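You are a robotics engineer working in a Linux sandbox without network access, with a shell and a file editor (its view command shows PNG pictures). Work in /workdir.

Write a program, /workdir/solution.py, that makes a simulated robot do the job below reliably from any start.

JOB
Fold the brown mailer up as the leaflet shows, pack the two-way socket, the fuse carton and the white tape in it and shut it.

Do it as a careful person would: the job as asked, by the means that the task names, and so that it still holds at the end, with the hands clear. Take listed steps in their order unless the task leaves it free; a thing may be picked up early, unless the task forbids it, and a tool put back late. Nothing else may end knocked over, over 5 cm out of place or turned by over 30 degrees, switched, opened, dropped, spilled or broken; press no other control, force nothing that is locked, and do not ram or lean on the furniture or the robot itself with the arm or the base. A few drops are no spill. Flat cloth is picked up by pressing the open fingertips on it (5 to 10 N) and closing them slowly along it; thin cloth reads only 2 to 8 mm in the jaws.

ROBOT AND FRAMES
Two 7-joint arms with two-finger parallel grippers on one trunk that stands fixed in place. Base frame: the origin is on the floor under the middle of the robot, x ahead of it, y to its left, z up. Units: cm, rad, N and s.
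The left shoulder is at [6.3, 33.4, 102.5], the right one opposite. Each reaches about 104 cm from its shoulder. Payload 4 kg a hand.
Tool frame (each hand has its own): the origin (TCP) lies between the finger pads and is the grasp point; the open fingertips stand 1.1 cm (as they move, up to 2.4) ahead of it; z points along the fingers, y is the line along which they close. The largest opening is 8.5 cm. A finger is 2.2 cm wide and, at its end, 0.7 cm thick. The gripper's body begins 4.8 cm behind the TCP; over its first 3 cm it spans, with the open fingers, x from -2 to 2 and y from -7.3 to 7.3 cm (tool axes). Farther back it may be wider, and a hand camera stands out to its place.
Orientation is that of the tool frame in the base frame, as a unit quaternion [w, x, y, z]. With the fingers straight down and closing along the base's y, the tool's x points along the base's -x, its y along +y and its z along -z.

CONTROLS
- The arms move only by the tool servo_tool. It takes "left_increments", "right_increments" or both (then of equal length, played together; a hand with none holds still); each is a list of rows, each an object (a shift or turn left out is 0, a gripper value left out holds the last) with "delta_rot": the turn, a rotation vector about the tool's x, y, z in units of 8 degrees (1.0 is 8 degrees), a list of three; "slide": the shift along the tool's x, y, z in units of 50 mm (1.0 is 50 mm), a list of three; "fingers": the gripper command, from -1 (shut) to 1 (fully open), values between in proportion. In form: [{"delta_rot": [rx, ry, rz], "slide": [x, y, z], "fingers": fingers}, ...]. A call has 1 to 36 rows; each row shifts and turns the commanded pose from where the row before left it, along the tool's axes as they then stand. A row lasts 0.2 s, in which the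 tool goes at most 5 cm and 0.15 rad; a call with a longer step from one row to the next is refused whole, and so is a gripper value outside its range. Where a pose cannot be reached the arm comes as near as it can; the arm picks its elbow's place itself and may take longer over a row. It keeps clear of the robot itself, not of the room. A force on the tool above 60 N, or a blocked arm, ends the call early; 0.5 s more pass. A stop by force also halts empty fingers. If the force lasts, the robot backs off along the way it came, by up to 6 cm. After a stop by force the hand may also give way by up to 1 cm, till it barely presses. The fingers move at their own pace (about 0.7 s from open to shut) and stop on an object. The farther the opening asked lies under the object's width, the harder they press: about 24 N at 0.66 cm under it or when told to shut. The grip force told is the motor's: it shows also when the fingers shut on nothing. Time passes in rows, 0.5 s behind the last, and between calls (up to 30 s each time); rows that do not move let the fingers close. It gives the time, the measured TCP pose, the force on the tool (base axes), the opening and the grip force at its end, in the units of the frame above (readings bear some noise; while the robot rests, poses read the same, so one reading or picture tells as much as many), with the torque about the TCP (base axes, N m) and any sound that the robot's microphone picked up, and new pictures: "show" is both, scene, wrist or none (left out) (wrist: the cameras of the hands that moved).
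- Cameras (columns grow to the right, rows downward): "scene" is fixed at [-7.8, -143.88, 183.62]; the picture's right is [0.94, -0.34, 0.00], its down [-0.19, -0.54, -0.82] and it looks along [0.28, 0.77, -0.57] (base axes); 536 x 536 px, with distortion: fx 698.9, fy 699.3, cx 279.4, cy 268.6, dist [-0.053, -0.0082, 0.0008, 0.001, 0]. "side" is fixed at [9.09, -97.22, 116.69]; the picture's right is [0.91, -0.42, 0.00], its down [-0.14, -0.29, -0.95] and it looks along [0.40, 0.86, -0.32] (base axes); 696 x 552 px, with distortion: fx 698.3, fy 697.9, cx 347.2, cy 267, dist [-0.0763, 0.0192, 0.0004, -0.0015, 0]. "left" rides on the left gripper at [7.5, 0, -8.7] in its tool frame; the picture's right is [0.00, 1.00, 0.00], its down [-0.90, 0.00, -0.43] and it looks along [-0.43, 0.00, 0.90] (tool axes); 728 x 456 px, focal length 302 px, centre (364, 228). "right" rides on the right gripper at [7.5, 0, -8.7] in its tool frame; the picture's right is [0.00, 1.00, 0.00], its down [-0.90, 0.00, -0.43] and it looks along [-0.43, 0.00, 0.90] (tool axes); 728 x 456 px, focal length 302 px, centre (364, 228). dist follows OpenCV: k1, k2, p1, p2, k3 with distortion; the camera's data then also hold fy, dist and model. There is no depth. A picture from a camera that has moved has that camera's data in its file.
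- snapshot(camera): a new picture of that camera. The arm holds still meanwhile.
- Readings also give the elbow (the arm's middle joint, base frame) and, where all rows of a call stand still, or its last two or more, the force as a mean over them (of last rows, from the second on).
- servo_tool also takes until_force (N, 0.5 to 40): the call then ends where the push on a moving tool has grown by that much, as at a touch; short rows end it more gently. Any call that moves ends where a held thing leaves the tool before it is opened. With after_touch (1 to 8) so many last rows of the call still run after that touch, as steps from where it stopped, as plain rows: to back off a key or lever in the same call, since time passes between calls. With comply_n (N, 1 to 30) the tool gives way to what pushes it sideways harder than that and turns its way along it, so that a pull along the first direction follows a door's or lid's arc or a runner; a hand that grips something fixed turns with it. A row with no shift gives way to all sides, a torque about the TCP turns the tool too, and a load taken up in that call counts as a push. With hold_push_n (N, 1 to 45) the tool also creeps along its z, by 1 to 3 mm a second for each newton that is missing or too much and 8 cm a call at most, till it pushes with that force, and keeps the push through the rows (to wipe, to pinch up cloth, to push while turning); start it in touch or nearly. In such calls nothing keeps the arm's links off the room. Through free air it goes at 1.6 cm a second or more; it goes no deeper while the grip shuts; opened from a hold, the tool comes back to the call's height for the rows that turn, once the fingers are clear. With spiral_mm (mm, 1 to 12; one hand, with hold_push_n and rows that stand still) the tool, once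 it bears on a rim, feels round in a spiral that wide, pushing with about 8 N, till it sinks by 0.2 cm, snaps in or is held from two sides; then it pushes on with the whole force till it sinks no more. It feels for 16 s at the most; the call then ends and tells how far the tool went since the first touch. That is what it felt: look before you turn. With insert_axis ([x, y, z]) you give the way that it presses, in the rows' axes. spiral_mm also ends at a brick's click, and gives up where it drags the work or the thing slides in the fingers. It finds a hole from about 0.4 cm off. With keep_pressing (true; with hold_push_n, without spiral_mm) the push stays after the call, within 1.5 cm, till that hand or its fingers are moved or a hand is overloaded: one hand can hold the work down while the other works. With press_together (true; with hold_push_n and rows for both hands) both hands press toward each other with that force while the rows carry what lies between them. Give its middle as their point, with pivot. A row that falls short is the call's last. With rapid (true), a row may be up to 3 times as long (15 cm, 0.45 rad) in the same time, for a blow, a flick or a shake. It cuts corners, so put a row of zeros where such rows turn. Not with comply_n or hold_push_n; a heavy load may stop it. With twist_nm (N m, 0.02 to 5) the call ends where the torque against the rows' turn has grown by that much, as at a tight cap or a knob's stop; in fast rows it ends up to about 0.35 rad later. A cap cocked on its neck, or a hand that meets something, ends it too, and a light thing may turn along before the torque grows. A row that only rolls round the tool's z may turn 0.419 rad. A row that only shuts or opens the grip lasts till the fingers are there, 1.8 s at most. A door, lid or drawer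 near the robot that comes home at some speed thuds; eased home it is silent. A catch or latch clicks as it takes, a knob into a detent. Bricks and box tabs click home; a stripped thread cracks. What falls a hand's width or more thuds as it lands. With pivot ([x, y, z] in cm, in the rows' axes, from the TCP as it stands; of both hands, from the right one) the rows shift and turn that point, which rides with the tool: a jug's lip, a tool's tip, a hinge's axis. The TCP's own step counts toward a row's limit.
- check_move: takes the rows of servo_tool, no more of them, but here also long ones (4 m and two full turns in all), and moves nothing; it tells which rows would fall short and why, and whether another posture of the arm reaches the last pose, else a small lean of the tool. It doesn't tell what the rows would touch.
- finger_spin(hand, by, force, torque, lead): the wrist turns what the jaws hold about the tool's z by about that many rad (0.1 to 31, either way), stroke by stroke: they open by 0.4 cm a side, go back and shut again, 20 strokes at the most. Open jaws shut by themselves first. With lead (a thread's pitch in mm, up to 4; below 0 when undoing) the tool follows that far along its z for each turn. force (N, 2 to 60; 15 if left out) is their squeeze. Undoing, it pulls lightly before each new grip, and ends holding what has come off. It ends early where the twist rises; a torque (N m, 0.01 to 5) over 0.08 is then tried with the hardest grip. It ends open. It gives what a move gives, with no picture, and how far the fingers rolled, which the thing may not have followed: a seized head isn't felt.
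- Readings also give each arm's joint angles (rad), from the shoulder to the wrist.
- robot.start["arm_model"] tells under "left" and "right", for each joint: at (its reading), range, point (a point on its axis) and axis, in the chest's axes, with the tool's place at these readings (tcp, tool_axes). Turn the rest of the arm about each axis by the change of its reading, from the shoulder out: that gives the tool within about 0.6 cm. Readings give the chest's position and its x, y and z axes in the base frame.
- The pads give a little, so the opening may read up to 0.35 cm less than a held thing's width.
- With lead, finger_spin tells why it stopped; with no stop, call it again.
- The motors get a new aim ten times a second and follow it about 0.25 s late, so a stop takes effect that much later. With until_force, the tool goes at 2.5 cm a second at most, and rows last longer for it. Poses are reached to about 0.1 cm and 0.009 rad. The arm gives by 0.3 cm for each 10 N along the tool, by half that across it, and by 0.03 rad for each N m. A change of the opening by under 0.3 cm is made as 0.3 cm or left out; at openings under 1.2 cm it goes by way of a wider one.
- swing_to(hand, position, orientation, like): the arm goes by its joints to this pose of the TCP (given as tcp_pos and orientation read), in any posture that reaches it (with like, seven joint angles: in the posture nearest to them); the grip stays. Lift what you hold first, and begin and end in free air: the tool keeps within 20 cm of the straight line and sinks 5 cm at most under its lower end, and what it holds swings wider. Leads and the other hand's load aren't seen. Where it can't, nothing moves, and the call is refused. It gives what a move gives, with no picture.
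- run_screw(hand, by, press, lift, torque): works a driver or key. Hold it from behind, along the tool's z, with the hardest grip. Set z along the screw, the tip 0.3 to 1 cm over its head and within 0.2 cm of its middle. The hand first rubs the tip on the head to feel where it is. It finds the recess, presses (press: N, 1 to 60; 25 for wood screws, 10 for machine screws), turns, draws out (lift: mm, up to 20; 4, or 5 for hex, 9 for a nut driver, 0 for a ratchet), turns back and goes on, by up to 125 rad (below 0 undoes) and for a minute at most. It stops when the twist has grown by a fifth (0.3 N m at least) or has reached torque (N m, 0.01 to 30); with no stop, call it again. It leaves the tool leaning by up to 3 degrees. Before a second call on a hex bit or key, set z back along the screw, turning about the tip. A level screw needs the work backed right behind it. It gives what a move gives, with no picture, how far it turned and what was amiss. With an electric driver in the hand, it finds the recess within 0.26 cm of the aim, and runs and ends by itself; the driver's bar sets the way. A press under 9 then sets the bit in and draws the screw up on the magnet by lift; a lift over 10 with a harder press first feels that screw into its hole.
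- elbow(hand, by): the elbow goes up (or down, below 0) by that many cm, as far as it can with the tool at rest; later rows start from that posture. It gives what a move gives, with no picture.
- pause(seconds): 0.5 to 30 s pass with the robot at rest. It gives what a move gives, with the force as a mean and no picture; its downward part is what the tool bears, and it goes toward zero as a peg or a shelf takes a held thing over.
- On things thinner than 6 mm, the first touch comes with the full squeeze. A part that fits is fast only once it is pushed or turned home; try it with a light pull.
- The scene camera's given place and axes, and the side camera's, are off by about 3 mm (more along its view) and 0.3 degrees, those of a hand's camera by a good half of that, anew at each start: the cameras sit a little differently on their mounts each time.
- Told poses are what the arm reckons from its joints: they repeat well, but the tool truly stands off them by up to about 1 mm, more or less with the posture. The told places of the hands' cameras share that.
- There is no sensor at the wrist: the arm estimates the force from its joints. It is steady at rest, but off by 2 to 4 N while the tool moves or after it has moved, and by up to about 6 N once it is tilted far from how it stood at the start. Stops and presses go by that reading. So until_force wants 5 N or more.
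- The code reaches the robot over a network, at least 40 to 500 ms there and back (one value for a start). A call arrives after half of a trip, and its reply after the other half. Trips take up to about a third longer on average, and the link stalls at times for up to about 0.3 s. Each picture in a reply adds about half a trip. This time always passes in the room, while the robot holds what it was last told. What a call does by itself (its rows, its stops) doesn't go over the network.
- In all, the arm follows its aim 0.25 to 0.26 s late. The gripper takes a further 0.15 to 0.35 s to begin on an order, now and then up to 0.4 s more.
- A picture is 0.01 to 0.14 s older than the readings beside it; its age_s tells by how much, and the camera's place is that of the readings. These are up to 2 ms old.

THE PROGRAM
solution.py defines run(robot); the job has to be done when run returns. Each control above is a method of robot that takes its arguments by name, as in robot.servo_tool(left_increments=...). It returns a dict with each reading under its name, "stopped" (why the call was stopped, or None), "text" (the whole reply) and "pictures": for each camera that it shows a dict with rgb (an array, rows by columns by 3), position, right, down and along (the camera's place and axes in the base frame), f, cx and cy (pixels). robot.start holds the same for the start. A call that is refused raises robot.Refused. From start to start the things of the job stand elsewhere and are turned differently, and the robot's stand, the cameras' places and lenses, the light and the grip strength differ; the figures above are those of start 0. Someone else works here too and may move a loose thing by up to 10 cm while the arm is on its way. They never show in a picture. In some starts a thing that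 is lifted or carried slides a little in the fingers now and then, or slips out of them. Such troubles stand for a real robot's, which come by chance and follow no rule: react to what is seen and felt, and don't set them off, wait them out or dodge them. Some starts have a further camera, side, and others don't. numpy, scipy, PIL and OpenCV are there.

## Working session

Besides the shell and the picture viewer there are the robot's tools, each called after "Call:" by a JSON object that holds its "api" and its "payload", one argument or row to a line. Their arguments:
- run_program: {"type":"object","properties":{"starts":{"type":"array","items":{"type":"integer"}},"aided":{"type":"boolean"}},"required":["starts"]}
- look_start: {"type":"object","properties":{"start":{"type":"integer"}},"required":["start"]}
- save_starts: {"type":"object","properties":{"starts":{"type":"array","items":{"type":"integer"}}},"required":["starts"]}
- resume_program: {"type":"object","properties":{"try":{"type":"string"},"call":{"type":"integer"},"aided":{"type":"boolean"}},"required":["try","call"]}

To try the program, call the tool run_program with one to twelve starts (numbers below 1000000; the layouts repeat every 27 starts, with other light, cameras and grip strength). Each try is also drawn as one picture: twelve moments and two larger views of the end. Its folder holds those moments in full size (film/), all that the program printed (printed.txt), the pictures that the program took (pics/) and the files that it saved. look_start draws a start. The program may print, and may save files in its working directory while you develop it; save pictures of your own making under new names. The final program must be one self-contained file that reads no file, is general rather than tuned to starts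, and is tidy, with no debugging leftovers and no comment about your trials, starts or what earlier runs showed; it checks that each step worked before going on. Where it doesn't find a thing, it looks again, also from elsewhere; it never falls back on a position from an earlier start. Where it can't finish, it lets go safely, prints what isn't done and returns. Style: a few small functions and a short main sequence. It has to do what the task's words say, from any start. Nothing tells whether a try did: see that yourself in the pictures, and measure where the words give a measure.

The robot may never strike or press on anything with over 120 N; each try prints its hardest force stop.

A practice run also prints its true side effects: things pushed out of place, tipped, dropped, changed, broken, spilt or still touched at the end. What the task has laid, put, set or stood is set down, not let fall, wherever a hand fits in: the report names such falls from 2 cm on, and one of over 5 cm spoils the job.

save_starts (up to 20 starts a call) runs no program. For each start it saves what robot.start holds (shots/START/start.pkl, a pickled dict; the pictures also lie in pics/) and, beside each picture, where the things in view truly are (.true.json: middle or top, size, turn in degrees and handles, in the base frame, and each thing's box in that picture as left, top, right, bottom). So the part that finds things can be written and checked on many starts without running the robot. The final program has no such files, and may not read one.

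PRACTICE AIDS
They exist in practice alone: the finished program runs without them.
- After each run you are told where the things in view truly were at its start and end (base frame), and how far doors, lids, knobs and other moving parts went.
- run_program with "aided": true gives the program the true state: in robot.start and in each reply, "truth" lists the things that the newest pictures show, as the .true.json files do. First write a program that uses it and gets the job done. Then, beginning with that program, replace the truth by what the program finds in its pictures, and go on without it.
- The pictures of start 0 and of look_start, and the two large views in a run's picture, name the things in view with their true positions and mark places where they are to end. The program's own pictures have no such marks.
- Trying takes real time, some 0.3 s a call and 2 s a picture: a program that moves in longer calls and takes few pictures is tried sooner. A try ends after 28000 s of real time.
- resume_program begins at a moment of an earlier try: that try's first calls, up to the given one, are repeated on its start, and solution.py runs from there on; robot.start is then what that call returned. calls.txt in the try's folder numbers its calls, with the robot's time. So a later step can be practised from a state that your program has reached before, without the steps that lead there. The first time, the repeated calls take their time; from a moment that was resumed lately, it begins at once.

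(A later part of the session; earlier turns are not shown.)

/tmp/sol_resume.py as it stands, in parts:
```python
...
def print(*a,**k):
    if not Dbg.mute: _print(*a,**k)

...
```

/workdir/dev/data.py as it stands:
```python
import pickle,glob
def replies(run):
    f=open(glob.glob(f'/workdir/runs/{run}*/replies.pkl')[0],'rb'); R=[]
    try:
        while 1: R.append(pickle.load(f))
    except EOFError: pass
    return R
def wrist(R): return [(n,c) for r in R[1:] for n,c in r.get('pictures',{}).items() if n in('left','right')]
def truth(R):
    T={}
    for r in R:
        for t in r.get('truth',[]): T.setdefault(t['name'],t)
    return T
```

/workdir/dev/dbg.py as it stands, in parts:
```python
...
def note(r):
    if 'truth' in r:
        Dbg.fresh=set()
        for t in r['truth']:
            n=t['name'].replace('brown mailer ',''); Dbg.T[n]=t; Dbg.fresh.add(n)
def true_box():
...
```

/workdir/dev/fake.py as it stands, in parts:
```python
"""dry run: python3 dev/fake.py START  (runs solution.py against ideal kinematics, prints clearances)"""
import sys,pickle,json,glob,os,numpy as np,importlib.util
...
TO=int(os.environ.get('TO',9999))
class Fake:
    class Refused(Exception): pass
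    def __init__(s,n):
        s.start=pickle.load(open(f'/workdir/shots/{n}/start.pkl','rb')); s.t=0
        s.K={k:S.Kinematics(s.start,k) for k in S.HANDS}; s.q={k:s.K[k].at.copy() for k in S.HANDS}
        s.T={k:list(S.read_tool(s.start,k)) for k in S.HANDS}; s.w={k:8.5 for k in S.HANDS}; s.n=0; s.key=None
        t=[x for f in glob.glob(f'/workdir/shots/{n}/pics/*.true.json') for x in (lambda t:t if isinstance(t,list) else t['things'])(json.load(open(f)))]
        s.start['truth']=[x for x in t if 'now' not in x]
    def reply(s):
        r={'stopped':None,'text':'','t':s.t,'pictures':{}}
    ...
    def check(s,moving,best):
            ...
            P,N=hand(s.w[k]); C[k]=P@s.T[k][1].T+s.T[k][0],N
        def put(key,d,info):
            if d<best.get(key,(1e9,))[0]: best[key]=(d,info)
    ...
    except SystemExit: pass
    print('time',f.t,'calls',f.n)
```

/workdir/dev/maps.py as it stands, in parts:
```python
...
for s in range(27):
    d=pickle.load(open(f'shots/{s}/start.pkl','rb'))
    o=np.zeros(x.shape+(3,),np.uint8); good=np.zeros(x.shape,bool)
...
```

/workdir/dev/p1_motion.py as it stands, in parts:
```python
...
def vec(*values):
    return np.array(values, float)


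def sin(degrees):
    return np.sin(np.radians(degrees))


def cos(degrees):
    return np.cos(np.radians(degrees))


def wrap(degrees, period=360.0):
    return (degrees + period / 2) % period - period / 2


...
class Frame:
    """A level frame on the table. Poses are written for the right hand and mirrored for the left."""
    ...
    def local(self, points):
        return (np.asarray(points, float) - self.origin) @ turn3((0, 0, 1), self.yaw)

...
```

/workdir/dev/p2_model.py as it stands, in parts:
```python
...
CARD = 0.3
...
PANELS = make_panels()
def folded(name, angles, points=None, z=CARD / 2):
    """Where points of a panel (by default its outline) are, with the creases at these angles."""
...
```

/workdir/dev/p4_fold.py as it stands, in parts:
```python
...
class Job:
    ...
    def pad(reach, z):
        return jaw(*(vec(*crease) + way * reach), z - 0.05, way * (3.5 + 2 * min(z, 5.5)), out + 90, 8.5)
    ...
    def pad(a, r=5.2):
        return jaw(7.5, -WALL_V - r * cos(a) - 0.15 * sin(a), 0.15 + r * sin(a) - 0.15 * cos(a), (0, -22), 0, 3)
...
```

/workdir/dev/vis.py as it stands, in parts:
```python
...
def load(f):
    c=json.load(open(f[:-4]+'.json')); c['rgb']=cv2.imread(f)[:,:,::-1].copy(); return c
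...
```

View /tmp/a.png

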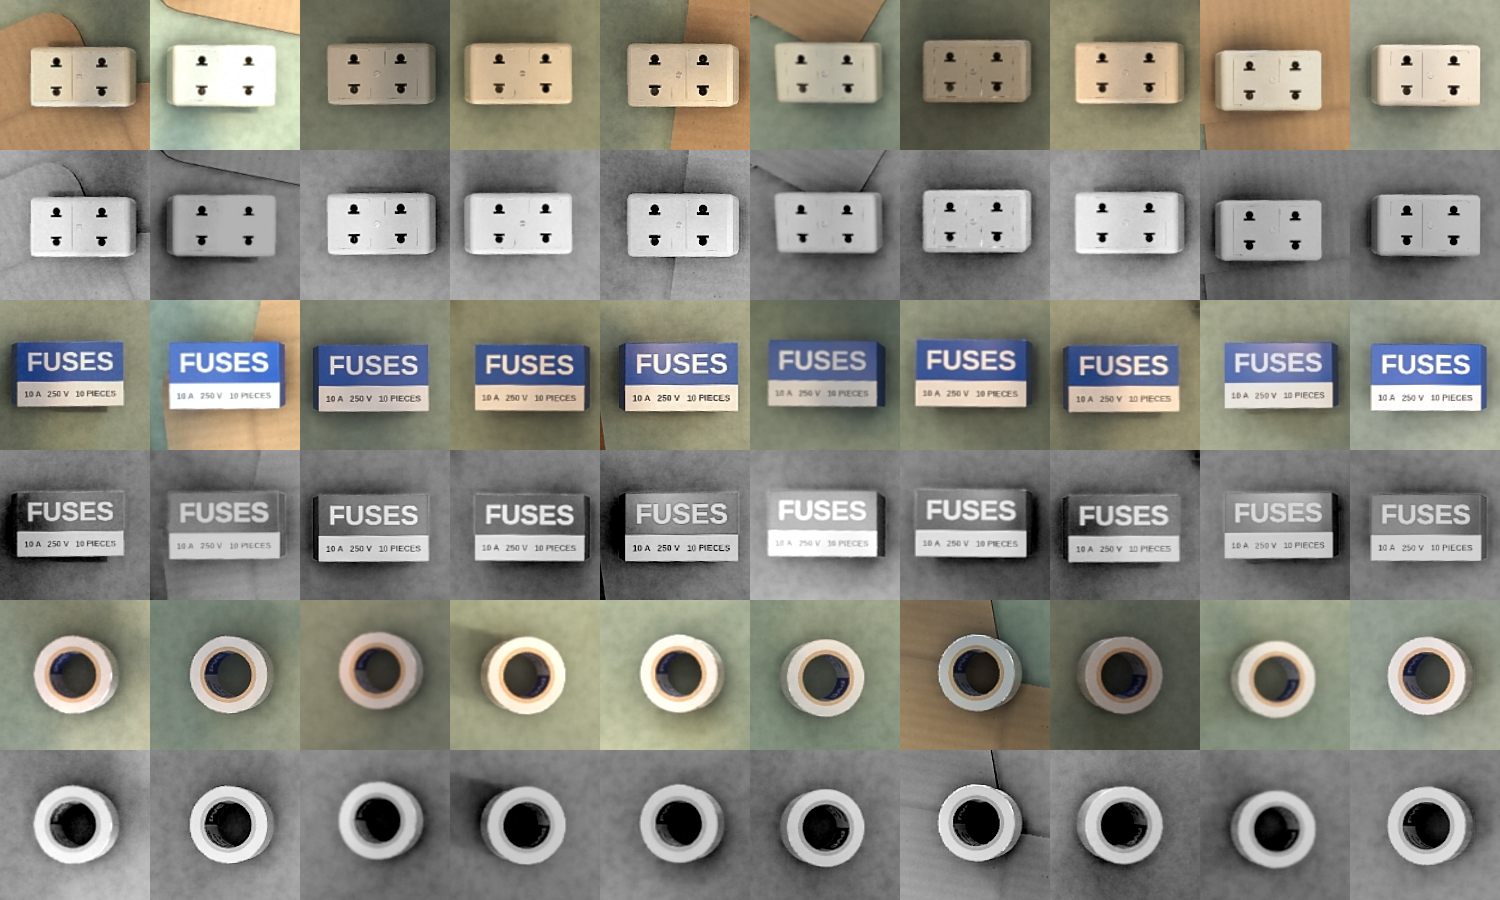

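```bash
cd /workdir; cat > dev/p3_see.py <<'E'


# ---------------------------------------------------------------- seeing

TABLE = 72.0
SOCKET, CARTON, TAPE = "two-way socket", "fuse carton", "white tape"
SIZES = {SOCKET: (6.2, 3.7, 2.1), CARTON: (6.6, 4.0, 1.8), TAPE: (4.6, 4.6, 1.8)}


class Grid:
    """Square cells over a part of the table: x along the rows, y along the columns."""

    def __init__(self, low, high, cell):
        self.low, self.cell = vec(*low), cell
        self.x, self.y = np.mgrid[low[0]:high[0]:cell, low[1]:high[1]:cell]

    def points(self, height):
        return np.dstack([self.x, self.y, np.full(self.x.shape, TABLE + height)])

    def at(self, values, point):
        cell = np.clip(np.round((vec(*point[:2]) - self.low) / self.cell), 0, vec(*values.shape) - 1)
        return values[tuple(cell.astype(int))]

    def cover(self, outlines):
        return filled(self.x.shape, [((o[:, :2] - self.low) / self.cell)[:, ::-1] for o in outlines])

    def distance(self, mask):
        return cv2.distanceTransform((~mask).astype(np.uint8), cv2.DIST_L2, 5) * self.cell

    def away(self, point):
        return np.hypot(self.x - point[0], self.y - point[1])


WORKPLACE = Grid((12, -60), (98, 64), 0.4)


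def filled(shape, outlines):
    mask = np.zeros(shape, np.uint8)
    for outline in outlines:
        cv2.fillPoly(mask, [np.round(np.clip(outline, -5e3, 5e3) * 16).astype(np.int32)], 1, shift=4)
    return mask > 0


class View:
    """A hand camera's picture, as colour features that are zero on the bare table."""

    def __init__(self, picture, opening):
        self.camera = picture
        r, g, b = np.log(picture["rgb"].astype(np.float32) + 8).transpose(2, 0, 1)
        rows, columns = np.indices(r.shape)
        beside_fingers = np.maximum(np.abs(columns - picture["cx"]) - 20 - 14 * opening, 0)
        self.clear = (rows < picture["cy"] + 17 + beside_fingers / 2).astype(np.float32)
        green = cv2.GaussianBlur(g - (r + b) / 2, (0, 0), 2)
        lit = (self.clear > 0) & (g > np.log(35))
        table = lit & (green > np.percentile(green[lit], 88) - 0.04)
        green, red, pale, blue = (f - np.median(f[table]) for f in (green, r - g, b + r - g, b - r))
        self.green = np.where(lit, green, -1)
        self.card = np.clip((red - 0.18) / 0.08, -1, 1) * self.clear
        self.look = np.dstack([np.clip(pale, -1.2, 1.2), np.clip(blue - 0.3, 0, 0.8)]) * self.clear[..., None]

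    def pixels(self, points):
        offset = points - self.camera["position"]
        depth = np.maximum(offset @ self.camera["along"], 0.5)
        return np.stack([self.camera[centre] + self.camera["f"] * (offset @ self.camera[axis]) / depth
                         for centre, axis in (("cx", "right"), ("cy", "down"))], -1)

    def on(self, feature, grid, height, outside=0):
        return cv2.remap(feature, self.pixels(grid.points(height)).astype(np.float32), None, cv2.INTER_LINEAR,
                         borderValue=outside)


def item_template(name, yaw, cell):
    """How an item's top looks in View.look."""
    length, width, _ = SIZES[name]
    count = int((length / 2 + 1.3) / cell)
    x, y = np.mgrid[-count:count + 1, -count:count + 1] * cell
    u, v = x * cos(yaw) + y * sin(yaw), y * cos(yaw) - x * sin(yaw)
    top, radius = (np.abs(u) < length / 2) & (np.abs(v) < width / 2), np.hypot(u, v)
    pale, blue = np.zeros((2,) + u.shape)
    if name == SOCKET:
        pale = 0.6 * top - 1.2 * (np.hypot(np.abs(u) - 1.38, np.abs(v) - 0.9) < 0.3)
    elif name == CARTON:
        letters = (np.abs(u) < 2.6) & (np.abs(v - 0.75) < 0.6)
        pale, blue = top * (0.6 * (v < -0.5) + 0.3 * letters), top * (v > -0.5) * (0.8 - 0.4 * letters)
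    else:
        pale = 0.6 * (radius < width / 2) - 1.3 * (radius < 1.35)
    return cv2.GaussianBlur(np.dstack([pale, blue]).astype(np.float32), (0, 0), 0.1 / cell)


def match_item(view, name, grid, yaws, floor=0.0, allowed=None):
    """The best (score, x, y, yaw) of an item in a part of a picture."""
    seen = view.on(view.look, grid, floor + SIZES[name][2])
    seen += np.random.default_rng(0).normal(0, 0.03, seen.shape).astype(np.float32)
    best = (0, 0, 0, 0)
    for yaw in yaws[:1] if name == TAPE else yaws:
        template = item_template(name, yaw, grid.cell)
        score = np.pad(cv2.matchTemplate(seen, template, cv2.TM_CCOEFF_NORMED), len(template) // 2)
        if allowed is not None:
            score *= allowed
        cell = np.unravel_index(score.argmax(), score.shape)
        best = max(best, (score[cell], grid.x[cell], grid.y[cell], yaw))
    return best


def find_item(views, name, grid=WORKPLACE, floor=0.0, allowed=None):
    """The item's frame in the picture that shows it best, or None."""
    found = []
    for view in views:
        _, x, y, yaw = match_item(view, name, grid, np.arange(0, 360, 12), floor, allowed)
        close = Grid((x - 6, y - 6), (x + 6, y + 6), 0.1)
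        found.append(match_item(view, name, close, yaw + np.arange(-10, 11, 2), floor))
    score, x, y, yaw = max(found)
    return Frame(x, y, TABLE + floor, yaw) if score > 0.6 else None


def outlines(frame, angles):
    """The faces of all panels, in the base frame."""
    return [frame.points(folded(name, angles, z=z)) for name in PANELS for z in (0, CARD)]


def cover(views, frame, angles):
    """How well the mailer's shape covers the brown in the pictures: (brown less other pixels, all pixels)."""
    shape = outlines(frame, angles)
    masks = [filled(view.card.shape, [view.pixels(o) for o in shape]) for view in views]
    return (sum(view.card[mask].sum() for view, mask in zip(views, masks)),
            sum(view.clear[mask].sum() for view, mask in zip(views, masks)))


def fit_mailer(views, frame, angles):
    """Shifts and turns the frame until the mailer's shape fits the pictures."""
    best = cover(views, frame, angles)[0]
    for step in (0.8, 0.4, 0.2, 0.1, 0.05):
        moved = True
        while moved:
            moved = False
            for dx, dy, turn in np.vstack([np.eye(3), -np.eye(3)]) * step:
                trial = Frame(*(frame.origin + (dx, dy, 0)), frame.yaw + 4 * turn)
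                score = cover(views, trial, angles)[0]
                if score > best:
                    best, frame, moved = score, trial, True
    return frame


def find_blank(views):
    """The frame of the flat blank, or None."""
    grid, best = WORKPLACE, (-np.inf,)
    brown = sum(view.on(view.card, grid, CARD) for view in views)
    brown /= np.maximum(sum(view.on(view.clear, grid, CARD) for view in views), 1)
    patch = Grid((-32, -32), (32.1, 32.1), grid.cell)
    for yaw in range(-180, 180, 4):
        inside = patch.cover(outlines(Frame(0, 0, 0, yaw), {}))
        score = cv2.filter2D(brown, -1, 2 * np.float32(inside) - (patch.distance(inside) < 2), borderType=cv2.BORDER_CONSTANT)
        cell = np.unravel_index(score.argmax(), score.shape)
        best = max(best, (score[cell], grid.x[cell], grid.y[cell], yaw))
    frame = fit_mailer(views, Frame(*best[1:3], TABLE, best[3]), {})
    score, area = cover(views, frame, {})
    return frame if score > 0.7 * area else None
E
cat > dev/ev.py <<'E'
import sys,time; sys.path.insert(0,'/workdir/dev')
from data import *
exec(''.join(open('/workdir/dev/'+f).read() for f in('p1_motion.py','p2_model.py','p3_see.py')))
np.set_printoptions(precision=2,suppress=True,linewidth=200)
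E
cat > /tmp/e1.py <<'E'
exec(open('/workdir/dev/ev.py').read())
rows=[]
for s in (0,3,7,9,11,13,16,19,22,24):
    R=replies(f'046_start{s}'); P=wrist(R); T=truth(R); t0=time.time()
    V=[View(c,0) for n,c in P[:4]]; b=find_blank(V); m=T['brown mailer']; sc,ar=cover(V,b,{})
    o=[s,b.origin[:2]-m['centre'][:2],round(wrap(b.yaw-m['yaw']),1),round(sc/ar,2),f'{time.time()-t0:.1f}s']
    for i,n in enumerate(SIZES):
        t=T[n]; ms=[match_item(v,n,WORKPLACE,np.arange(0,360,12)) for v in V]; ok=WORKPLACE.away(t['centre'])>4
        other=[]
        for v in V:
            _,x,y,yaw=match_item(v,n,WORKPLACE,np.arange(0,360,12),allowed=ok); other.append(match_item(v,n,Grid((x-6,y-6),(x+6,y+6),0.1),yaw+np.arange(-10,11,2))[0])
        good=[match_item(v,n,Grid((x-6,y-6),(x+6,y+6),0.1),yaw+np.arange(-10,11,2))[0] for v,(_,x,y,yaw) in zip(V,ms) if np.hypot(x-t['centre'][0],y-t['centre'][1])<1.5]
        h=View(P[4+i][1],8.5); x,y=t['centre'][:2]; f=find_item([h],n,Grid((x-16,y-16),(x+16,y+16),0.25))
        hs=match_item(h,n,Grid((x-6,y-6),(x+6,y+6),0.1),np.array([f.yaw]))[0]
        o+=['|',np.array(good),f'x{max(other):.2f} h{hs:.2f}',f.local(t['centre'])[:2],round(wrap(f.yaw-t['yaw'],180)) if n!=TAPE else '']
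    print(*o)
    G=np.max([v.on(v.green,WORKPLACE,0,-1) for v in V],0); rows.append(np.clip(255+G[::-1,::-1]*1500,0,255).astype(np.uint8))
cv2.imwrite('/tmp/a.png',np.vstack([np.hstack(rows[:5]),np.hstack(rows[5:])]))
E
python3 /tmp/e1.py
```

```text
0 [-0.4 -0.1] -0.6 0.79 1.1s | [0.84 0.79 0.85] x0.60 h0.72 [-0.16  0.09] 0 | [0.64 0.83 0.72] x0.39 h0.68 [ 0.3  -0.19] 1 | [0.9  0.91 0.88] x0.49 h0.85 [-0.15 -0.03] 
3 [-0.1 -0.1] -0.0 0.71 1.2s | [0.85 0.86 0.85 0.87] x0.77 h0.74 [0. 0.] 0 | [0.42 0.76 0.78] x0.37 h0.77 [ 0.07 -0.07] 0 | [0.58 0.91 0.91 0.59] x0.56 h0.87 [0.07 0.17] 
7 [ 0.  -0.1] -0.2 0.92 1.0s | [0.9  0.73] x0.60 h0.77 [-0.14 -0.05] 0 | [0.79 0.78] x0.43 h0.73 [0.23 0.14] 1 | [0.92 0.94] x0.53 h0.91 [ 0.36 -0.04] 
9 [ 0.25 -0.1 ] 0.0 0.86 1.0s | [0.84 0.85 0.86] x0.59 h0.79 [ 0.23 -0.09] 0 | [0.77 0.48 0.55 0.63] x0.50 h0.78 [-0.23  0.09] -1 | [0.87 0.89 0.91] x0.52 h0.89 [0.1  0.02] Traceback (most recent call last):
  File "/tmp/e1.py", line 5, in <module>
    V=[View(c,0) for n,c in P[:4]]; b=find_blank(V); m=T['brown mailer']; sc,ar=cover(V,b,{})
                                                                                ~~~~~^^^^^^^^
  File "<string>", line 399, in cover
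  File "<string>", line 394, in outlines
AttributeError: 'NoneType' object has no attribute 'points'
```

View /tmp/a.png

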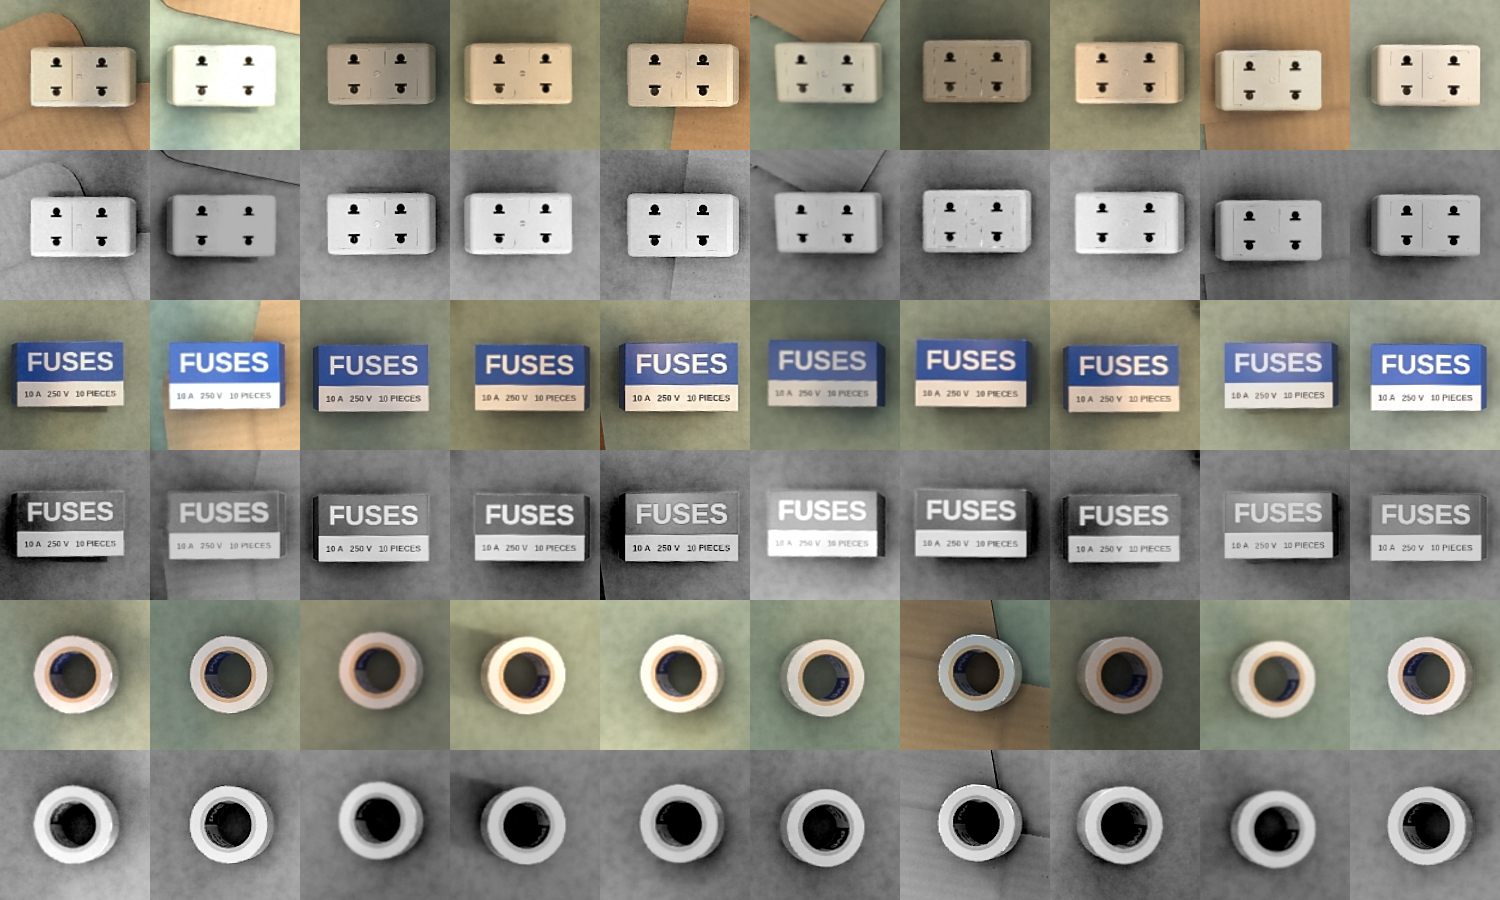

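```bash
cd /workdir; cat > /tmp/e2.py <<'E'
exec(open('/workdir/dev/ev.py').read())
import pickle,json
def stats(c,m,op):
    v=View(c,op); L=np.log(cv2.GaussianBlur(c['rgb'],(0,0),1).astype(np.float32)+8); r,g,b=L.transpose(2,0,1)
    F=Frame(*m['centre'][:2],72,m['yaw']); M=filled(r.shape,[v.pixels(o) for o in outlines(F,{})]).astype(np.uint8)
    inn=(cv2.erode(M,np.ones((9,9)))>0)&(v.clear>0); ring=(cv2.dilate(M,np.ones((61,61)))>0)&~(cv2.dilate(M,np.ones((13,13)))>0)&(v.clear>0)&(v.green>-0.06)
    if inn.sum()<3000 or ring.sum()<1000: return None
    a=r-g; a0=np.median(a[(v.green>-0.03)&(v.clear>0)]); gr=g-(r+b)/2
    return np.r_[np.percentile(a[inn]-a0,[5,50,95]),np.percentile(a[ring]-a0,[95]),np.median(gr[ring]),np.median(v.green[inn]),np.median(c['rgb'][ring],0)]
out=[]
for s in range(27):
    d=pickle.load(open(f'shots/{s}/start.pkl','rb')); m=[t for t in json.load(open(f'shots/{s}/pics/000_scene.true.json'))['things']+json.load(open(f'shots/{s}/pics/000_left.true.json'))['things']+json.load(open(f'shots/{s}/pics/000_right.true.json'))['things'] if t['name']=='brown mailer'][0]
    for n in('left','right'):
        x=stats(d['pictures'][n],m,8.5)
        if x is not None: out.append((x[1],s,n,x))
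for s in (0,3,11,16,19,24):
    R=replies(f'046_start{s}')
    for n,c in wrist(R)[2:4]:
        x=stats(c,truth(R)['brown mailer'],0); out.append((x[1],-s,n,x))
out.sort(key=lambda o:o[0])
for o in out[:10]+out[len(out)//2-1:len(out)//2+1]+out[-4:]: print(*o[1:])
print(len(out), np.sort([o[3][3] for o in out])[-8:])
E
python3 /tmp/e2.py
```

```text
11 left [  0.16   0.2    0.25   0.01   0.1   -0.02 220.   223.   182.  ]
3 right [  0.07   0.21   0.24   0.01   0.1   -0.04 224.   239.   207.  ]
0 right [  0.04   0.24   0.25   0.02   0.09  -0.05 163.   166.   139.  ]
22 right [  0.22   0.24   0.25   0.01   0.09  -0.05 176.   180.   153.  ]
24 right [  0.21   0.24   0.25   0.01   0.07  -0.06 174.   177.   157.  ]
-19 right [  0.21   0.24   0.26   0.01   0.1   -0.07 153.   149.   118.  ]
-3 right [  0.23   0.24   0.25   0.02   0.1   -0.05 198.   215.   190.  ]
2 right [  0.22   0.24   0.25   0.01   0.09  -0.05 183.   187.   158.  ]
11 right [  0.23   0.24   0.26   0.01   0.09  -0.05 162.   161.   132.  ]
-3 left [  0.08   0.25   0.25   0.07   0.09  -0.06 154.   158.   132.  ]
24 left [  0.22   0.25   0.26   0.01   0.08  -0.05 160.   166.   148.  ]
-24 left [  0.25   0.25   0.26   0.01   0.08  -0.06 159.   166.   147.  ]
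-16 left [  0.26   0.27   0.29   0.04   0.12  -0.07 127.   146.   129.  ]
21 left [  0.25   0.27   0.29   0.02   0.08  -0.06 134.   134.   114.  ]
16 right [  0.26   0.27   0.28   0.02   0.09  -0.06 138.   141.   119.  ]
20 left [  0.27   0.29   0.3    0.03   0.12  -0.06 142.   143.   113.  ]
66 [0.03 0.03 0.04 0.04 0.04 0.06 0.07 0.08]
```

```bash
cd /workdir; python3 - <<'E'
s=open('dev/p3_see.py').read()
s=s.replace("np.percentile(green[lit], 88) - 0.04","np.percentile(green[lit], 88) - 0.025")
s=s.replace("self.green = np.where(lit, green, -1)","self.table = np.float32(lit & (green > -0.04) & (np.abs(red) < 0.09))")
s=s.replace("(red - 0.18) / 0.08","(red - 0.12) / 0.07")
open('dev/p3_see.py','w').write(s)
s=open('/tmp/e1.py').read()
s=s.replace("G=np.max([v.on(v.green,WORKPLACE,0,-1) for v in V],0); rows.append(np.clip(255+G[::-1,::-1]*1500,0,255).astype(np.uint8))","G=np.max([cv2.blur(v.on(v.table,WORKPLACE,0),(3,3)) for v in V],0); rows.append(np.clip(G[::-1,::-1]*255,0,255).astype(np.uint8))")
open('/tmp/e1.py','w').write(s)
E
python3 /tmp/e1.py
```

```text
0 [-0.2 -0.1] -0.6 0.92 1.1s | [0.84 0.8  0.85] x0.60 h0.72 [-0.16  0.09] 0 | [0.64 0.84 0.72] x0.39 h0.68 [ 0.3  -0.19] 1 | [0.9  0.91 0.88] x0.49 h0.85 [-0.15 -0.03] 
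3 [ 0.  -0.2] 0.2 0.91 1.1s | [0.85 0.86 0.85 0.87] x0.77 h0.74 [0. 0.] 0 | [0.42 0.76 0.78] x0.37 h0.77 [ 0.07 -0.07] 0 | [0.58 0.91 0.91 0.59] x0.56 h0.87 [0.07 0.17] 
7 [ 0.  -0.1] -0.2 0.98 0.9s | [0.9  0.73] x0.60 h0.77 [-0.14 -0.05] 0 | [0.79 0.78] x0.43 h0.73 [0.23 0.14] 1 | [0.92 0.94] x0.53 h0.91 [ 0.36 -0.04] 
9 [ 0.2  -0.05] 0.0 0.98 1.2s | [0.84 0.85 0.86] x0.59 h0.79 [ 0.23 -0.09] 0 | [0.77 0.48 0.55 0.63] x0.50 h0.78 [-0.23  0.09] -1 | [0.87 0.89 0.91] x0.52 h0.89 [0.1  0.02] Traceback (most recent call last):
  File "/tmp/e1.py", line 14, in <module>
    hs=match_item(h,n,Grid((x-6,y-6),(x+6,y+6),0.1),np.array([f.yaw]))[0]
                                                              ^^^^^
AttributeError: 'NoneType' object has no attribute 'yaw'
```

View /tmp/a.png

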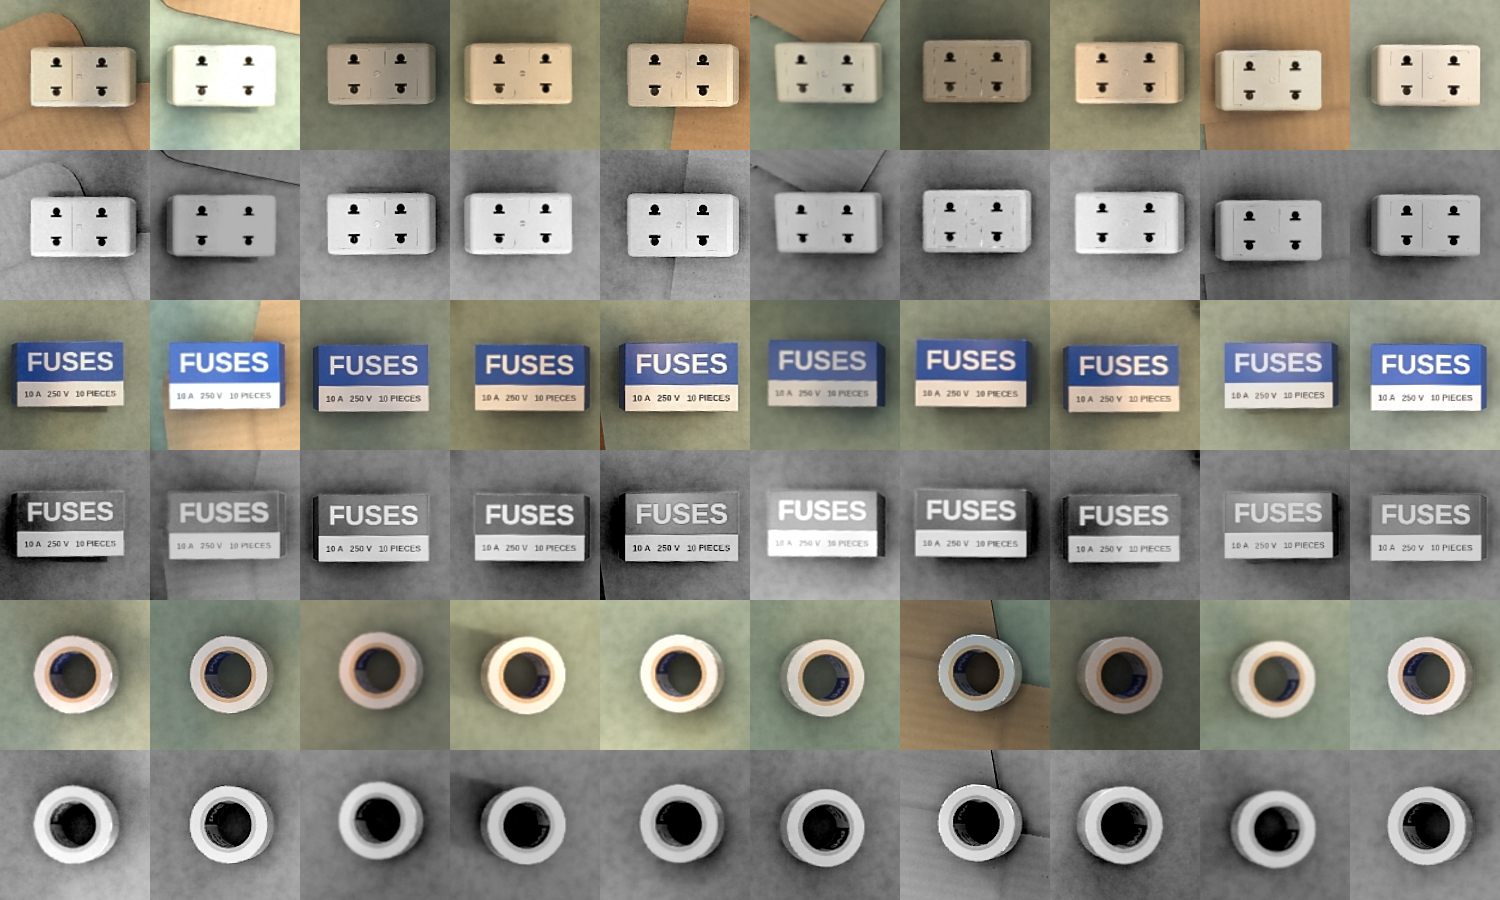

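```bash
cd /workdir; cat > /tmp/e3.py <<'E'
exec(open('/workdir/dev/ev.py').read())
S=(0,3,7,9,11,13,16,19,22,24)
fp=[]
for i,n in enumerate(SIZES):
    acc=[]
    for s in S:
        R=replies(f'046_start{s}'); P=wrist(R); t=truth(R)[n]; h=View(P[4+i][1],8.5); x,y=t['centre'][:2]
        sc,x,y,yaw=match_item(h,n,Grid((x-6,y-6),(x+6,y+6),0.1),t['yaw']+np.arange(-2,3,1))
        G=Grid((-4.4,-3.2),(4.5,3.3),0.2); pts=Frame(x,y,0,yaw).points(G.points(SIZES[n][2])); im=cv2.remap(h.look,h.pixels(pts).astype(np.float32),None,cv2.INTER_LINEAR)
        im[...,0]-=np.median(im[:,:3,0]); acc.append(im); print(round(sc,2),end=' ')
        if n==SOCKET:
            for _,c in P[:4]:
                v=View(c,0); ok=WORKPLACE.away(t['centre'])>4
                _,x,y,yaw=match_item(v,n,WORKPLACE,np.arange(0,360,12),allowed=ok); m=match_item(v,n,Grid((x-6,y-6),(x+6,y+6),0.1),yaw+np.arange(-10,11,2))
                if m[0]>0.58: fp.append((s,*np.round(m,2).tolist()))
    A=np.mean(acc,0); print(n)
    for ch in range(2 if n==CARTON else 1):
        print(' v:',np.round(A[16:29,:,ch].mean(0)*100).astype(int)); print(' u:',np.round(A[:,17:23,ch].mean(1)*100).astype(int)) if n!=TAPE else print(np.round(A[22,:,0]*100).astype(int))
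print(fp)
E
python3 /tmp/e3.py
```

```text
0.72 0.74 0.77 0.79 0.7 0.79 0.7 0.79 0.82 0.76 two-way socket
 v: [ -2  -4  -6 -10 -15 -23 -31  15  47  44  44  33  36  31  45  44  44  43  44  34  32  32  41  43  42  20 -40 -32 -22 -19 -15 -14 -12]
 u: [ -1  -3  -5 -11 -16  -5  -2  14  28  39  42  44  43  36   4 -24  22  45  45  45  42  43  42  43  39  43  43  40   0 -27  19  44  45  46  45  46  33  24   5  -2 -25 -16 -10  -6  -3]
0.68 0.78 0.73 0.78 0.56 0.64 0.7 0.73 0.62 0.77 fuse carton
 v: [  0  -3  -6 -11 -21 -34  53  69  70  49  46  70  70  73  15  17  17  51  47  40  51  39  56  21  23  22   1 -11  -6  -1   3   6   9]
 u: [  2  -1  -5 -11 -12 -12  -1   6  11  37  57  34  32  32  47  47  29  42  50  39  45  51  52  54  37  56  57  55  48  39  38  46  49  51  48  25  14  10  -7 -17 -15 -11  -4   0   4]
 v: [ 0  0  0  0  0  0  0  0  0  0  0  0  0  0 43 53 51 14 10 19 13 18 11 39 44 41  4  0  0  0  0  0  0]
 u: [ 0  0  0  0  1  9 27 42 48 26 10 26 31 27 17 17 30 20 12 19 16 10  9  9 20  9  5 10 14 23 23 16 14 10 15 41 53 49 34 18  4  0  0  0  0]
0.85 0.87 0.91 0.89 0.91 0.89 0.83 0.89 0.92 0.88 white tape
 v: [ -4  -6 -10 -15 -19  25  54  58  48  29 -18 -44 -61 -70 -73 -73 -79 -74 -76 -73 -65 -49 -23  33  49  58  52  22 -20 -15 -10  -6  -5]
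[ -6  -8 -12 -18 -16  58  58  58  34 -12 -54 -85 -85 -81 -79 -78 -78 -79 -81 -86 -90 -91 -75   1  31  58  58  58 -21 -16 -11  -6  -5]
[(0, 0.6, 68.0, 15.3, 274.0), (3, 0.77, 49.0, -17.8, 314.0), (7, 0.59, 54.6, -35.9, 216.0), (7, 0.59, 54.7, -36.0, 216.0), (7, 0.6, 82.4, 13.0, 262.0), (9, 0.59, 85.9, 20.9, 250.0), (11, 0.58, 32.2, 32.0, 184.0), (11, 0.6, 89.6, 25.8, 258.0), (13, 0.73, 80.3, -22.4, 244.0), (13, 0.58, 85.6, 23.2, 274.0), (16, 0.65, 70.1, -25.1, 176.0), (16, 0.58, 85.7, 24.0, 184.0), (19, 0.59, 29.5, 31.1, 274.0), (19, 0.63, 68.1, -20.7, 244.0), (19, 0.61, 88.1, 26.8, 262.0), (22, 0.65, 72.0, -31.6, 356.0), (22, 0.61, 82.4, 25.8, 274.0)]
```

```bash
cd /workdir; python3 - <<'E'
s=open('dev/p3_see.py').read()
a=s.index("    top, radius = "); b=s.index("    return cv2.GaussianBlur(np.dstack([pale, blue])")
s=s[:a]+'''    radius, blue = np.hypot(u, v), 0 * u
    outside = radius - width / 2 if name == TAPE else np.maximum(np.abs(u) - length / 2, np.abs(v) - width / 2)
    if name == SOCKET:
        pale = np.where(np.hypot(np.abs(u) - 1.38, np.abs(v) - 0.9) < 0.3, -0.8, 0.45)
    elif name == CARTON:
        letters = (np.abs(u) < 2.6) & (np.abs(v - 0.75) < 0.6)
        pale, blue = np.where(v < -0.5, 0.65, 0.2 + 0.25 * letters), (v > -0.5) * (0.9 - 0.55 * letters)
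    else:
        pale = np.where(radius < 1.35, -0.8, 0.55)
    pale, blue = np.where(outside < 0, pale, -0.25 * np.exp(-2 * np.abs(outside))), blue * (outside < 0)
'''+s[b:]
s=s.replace("np.clip(blue - 0.3, 0, 0.8)]","np.clip(2 * blue - 0.5, 0, 1)]").replace("(0, 0), 0.1 / cell)","(0, 0), 0.13 / cell)")
s=s.replace("    seen = view.on(view.look, grid, floor + SIZES[name][2])\n","    seen = cv2.GaussianBlur(view.on(view.look, grid, floor + SIZES[name][2]), (0, 0), 0.13 / grid.cell)\n")
s=s.replace("if score > 0.6 else","if score > 0.5 else")
open('dev/p3_see.py','w').write(s)
E
python3 /tmp/e1.py
```

```text
0 [-0.2 -0.1] -0.6 0.92 1.1s | [0.89 0.76 0.8 ] x0.58 h0.79 [-0.16  0.09] 0 | [0.76 0.91 0.76] x0.52 h0.83 [ 0.28 -0.09] 1 | [0.9  0.91 0.88] x0.54 h0.85 [-0.1  -0.02] 
3 [ 0.  -0.2] 0.2 0.91 1.0s | [0.89 0.89 0.87 0.89] x0.72 h0.82 [0. 0.] 0 | [0.6  0.81 0.82] x0.52 h0.84 [-0.14 -0.  ] 0 | [0.57 0.94 0.89 0.62] x0.61 h0.89 [0.07 0.17] 
7 [ 0.  -0.1] -0.2 0.98 1.0s | [0.92 0.67] x0.56 h0.85 [-0.14 -0.05] 0 | [0.94 0.92] x0.52 h0.90 [0.23 0.14] 1 | [0.88 0.92] x0.57 h0.91 [ 0.36 -0.04] 
9 [ 0.2  -0.05] 0.0 0.98 1.1s | [0.85 0.81 0.82] x0.54 h0.84 [ 0.23 -0.09] 0 | [0.92 0.56 0.66 0.71] x0.59 h0.89 [-0.32  0.13] -1 | [0.89 0.87 0.91] x0.56 h0.89 [0. 0.] 
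11 [-0.05  0.5 ] 0.6 0.95 0.9s | [0.87 0.83] x0.57 h0.76 [ 0.22 -0.  ] 0 | [0.91 0.48 0.74] x0.59 h0.78 [-0.11  0.09] 0 | [0.91 0.86 0.92] x0.56 h0.92 [-0.1  -0.27] 
13 [0.05 0.15] 0.0 0.96 1.0s | [0.88 0.88 0.79] x0.62 h0.85 [-0.08  0.16] 0 | [0.89 0.74] x0.54 h0.85 [ 0.07 -0.13] -2 | [0.88 0.93] x0.57 h0.91 [ 0.03 -0.15] 
16 [-0.05  0.25] 0.0 0.97 0.9s | [0.82 0.87] x0.57 h0.75 [0.01 0.25] 0 | [0.91 0.72] x0.52 h0.86 [ 0.05 -0.15] 0 | [0.87 0.92] x0.57 h0.87 [ 0.12 -0.13] 
19 [ 0.25 -0.  ] -0.2 0.97 1.1s | [0.9  0.87] x0.59 h0.86 [-0.07 -0.16] 1 | [0.94 0.74] x0.52 h0.86 [0.22 0.12] 0 | [0.91] x0.49 h0.89 [0.08 0.12] 
22 [-0.1  0.3] -0.4 0.89 1.0s | [0.92 0.82 0.92 0.82] x0.58 h0.90 [-0.15 -0.25] 0 | [0.93 0.62] x0.53 h0.84 [-0.25 -0.03] -1 | [0.89 0.95 0.91 0.94] x0.55 h0.91 [-0.06 -0.26] 
24 [0.25 0.  ] 0.2 0.97 1.0s | [0.89 0.83] x0.55 h0.85 [0.29 0.04] -1 | [0.94 0.44 0.76] x0.50 h0.86 [-0.33  0.12] -1 | [0.79 0.95 0.85 0.89] x0.57 h0.90 [-0.02  0.1 ] 
```

View /tmp/a.png

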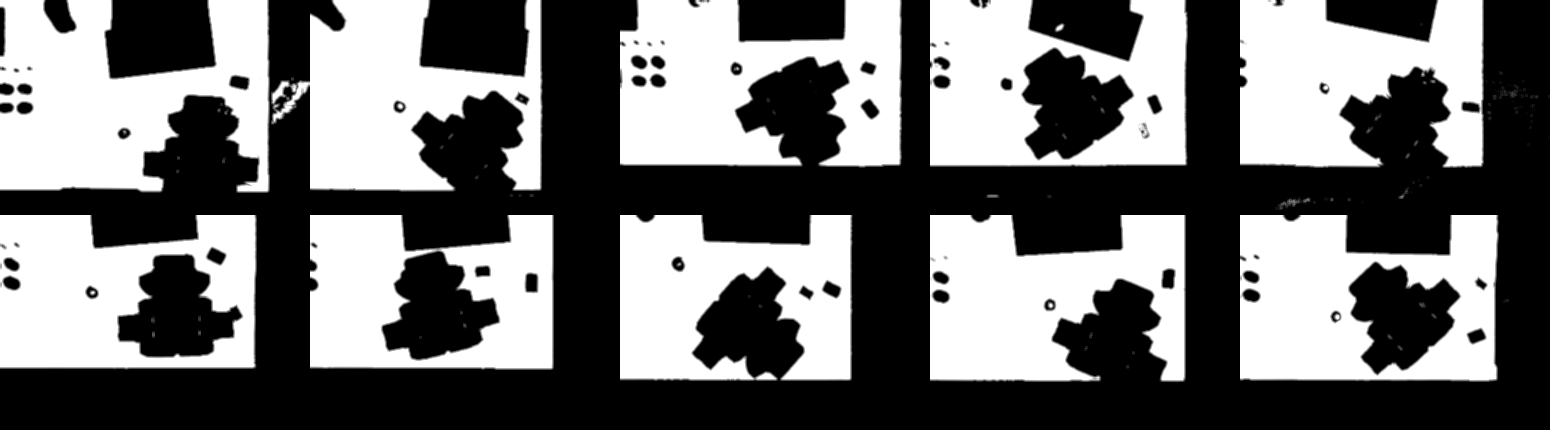

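```bash
cd /workdir; python3 - <<'E'
s=open('dev/fake.py').read()
s=s.replace("        def put(key,d,info):","        for k in S.HANDS: LOW.append((s.n,C[k][0][C[k][0][:,2]<75.0]))\n        def put(key,d,info):")
s=s.replace("class Fake:","LOW=[]\nclass Fake:").replace("    print('time',f.t,'calls',f.n)","    print('time',f.t,'calls',f.n); pickle.dump(LOW,open('/tmp/low.pkl','wb'))")
open('dev/fake.py','w').write(s)
E
R="" dev/mk p1_motion.py p2_model.py p4_fold.py dbg.py tc.py t8.py; FROM=17 TO=160 dev/dry 1 | tail -1; python3 - <<'E'
exec(open('/workdir/dev/ev.py').read())
import pickle
L=pickle.load(open('/tmp/low.pkl','rb')); P=np.vstack([p for n,p in L]); W=Frame(44,0,72,-90); Q=W.local(P)
for v in range(-26,34,2):
    m=(Q[:,1]>=v)&(Q[:,1]<v+2)
    if m.any(): print(v,round(Q[m,0].min(),1),round(Q[m,0].max(),1),end=' | ')
E
```

```text
time 841.9999999999997 calls 260
-18 6.3 8.7 | -16 1.4 8.7 | -14 1.4 8.7 | -12 -24.4 24.4 | -10 -24.4 24.4 | -8 -24.6 24.6 | -6 -24.6 24.6 | -4 -29.3 29.3 | -2 -29.4 29.4 | 0 -29.4 29.4 | 2 -28.5 28.5 | 4 -24.6 24.6 | 6 -24.6 24.6 | 8 -24.4 24.4 | 10 -24.4 24.4 | 16 -24.0 9.0 | 18 -24.0 9.0 | 20 -30.0 8.9 | 22 -31.8 -15.7 | 24 -31.2 -15.0 | 26 -29.3 -16.4 | 
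```

```bash
cd /workdir; python3 - <<'E'
import sys; sys.path.insert(0,'dev')
from data import *
import glob,re
seen=set()
for run in sorted(glob.glob('runs/*/replies.pkl')):
    try: R=replies(run.split('/')[1])
    except Exception as e: continue
    for r in R:
        for l in ([str(r['stopped'])] if r.get('stopped') else [])+[l for l in r.get('text','').split('\n') if 'reach' in l or 'heard' in l]:
            k=re.sub(r'[-\d.]+','N',l)[:70]
            if k not in seen: seen.add(k); print(run.split('/')[1],l[:330])
E
```

```text
018_start1 stopped in row 3 (right hand): the arm was blocked (hand on the other arm); the commanded pose is now the measured one
023_start1 stopped in row 24 (right hand): the force on the tool passed its limit at 63 N (the readings are from after the stop) (hand on the other arm); the commanded pose is now the measured one
023_start1 stopped in row 12 (right hand): the held thing left the tool; the commanded pose is now the measured one
026_start1 stopped in row 4 (left hand): the held thing left the tool; the commanded pose is now the measured one
029_start1 stopped in row 26 (left hand): the force on the tool passed its limit at 60 N (the readings are from after the stop); the commanded pose is now the measured one
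033_start1 heard: click, click
037_start1 left hand out of reach, approached as far as the arm can: row 6 (row 6: the arm would meet the robot's body; short by 0.7 cm and 0.0 rad)
039_start1 right hand out of reach, approached as far as the arm can: row 31 (row 31: joint 2, 7 at its end (1 is at the shoulder); short by 0.4 cm and 0.07 rad)
```

```bash
cd /workdir; grep -A4 -m2 '!!' runs/037_start1/printed.txt | cut -c1-200; grep -A3 -m1 '!!' runs/039_start1/printed.txt | cut -c1-200; python3 - <<'E'
import sys; sys.path.insert(0,'dev')
from data import *
for run in ('037','039'):
    R=replies(run)
    for i,r in enumerate(R):
        if 'out of reach' in r.get('text',''): print(run,i,r['stopped'],[l for l in r['text'].split('\n') if 'reach' in l or 'command' in l]); break
print(R[i]['text'][:300])
E
```

```text
  !! ["left hand out of reach, approached as far as the arm can: row 6 (row 6: the arm would meet the robot's body; short by 0.7 cm and 0.0 rad)"]
#200  r e(-0.03,0.77,-0.33) F(0,3,-2) w1.41 l e(0.00,1.14,-0.71) F(-1,1,-0) w1.41 M(0.1,-1.9) y0 lwing=85 rwing=87
  !! ["left hand out of reach, approached as far as the arm can: row 1 (row 1: the arm would meet the robot's body; short by 0.4 cm and 0.017 rad)"]
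#201  r e(-14.09,-0.88,-3.56) F(-3,2,0) w1.41 l e(14.57,-0.43,-3.85) F(1,0,-1) w1.41 M(0.1,-2.0) lwing=81 rwing=80
snap M(0.1,-2.0) y0 lbe=90 lfe=90 liw=96 lwing=81 low=90 lwt=84 rfe=90 riw=91 rwing=80 row=90 rwt=89
  !! ['left hand out of reach, approached as far as the arm can: row 4 (row 4: joint 7 at its end (1 is at the shoulder); short by 1.3 cm and 0.07 rad)']
  !! ['left hand out of reach, approached as far as the arm can: row 1 (row 1: joint 6, 7 at its end (1 is at the shoulder); short by 0.4 cm and 0.017 rad)']
#211  r e(-0.03,-0.05,0.13) F(0,0,3) w0.32 M(-0.5,-0.7) y2 lid=-14
  !! ['right hand out of reach, approached as far as the arm can: row 31 (row 31: joint 2, 7 at its end (1 is at the shoulder); short by 0.4 cm and 0.07 rad)']
037 200 None ["left hand out of reach, approached as far as the arm can: row 6 (row 6: the arm would meet the robot's body; short by 0.7 cm and 0.0 rad)"]
039 206 None ['left hand out of reach, approached as far as the arm can: row 4 (row 4: joint 7 at its end (1 is at the shoulder); short by 1.3 cm and 0.07 rad)']
t: 751.4
left_tcp_pos: [51.53, 21.02, 87.17]
left_orientation: [0.063, 0.918, 0.391, -0.028]
left_force: [-1.6, 1.4, 0.3]
left_torque: [-0.38, -0.19, 0.16]
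left_width: 0.0
left_grip_force: 21.4
left_joint angles: [0.892, 1.417, 1.936, 1.744, 1.705, -2.005, -3.061]
left_elbow: [33.29, 1.5, 108.3]
lef
```

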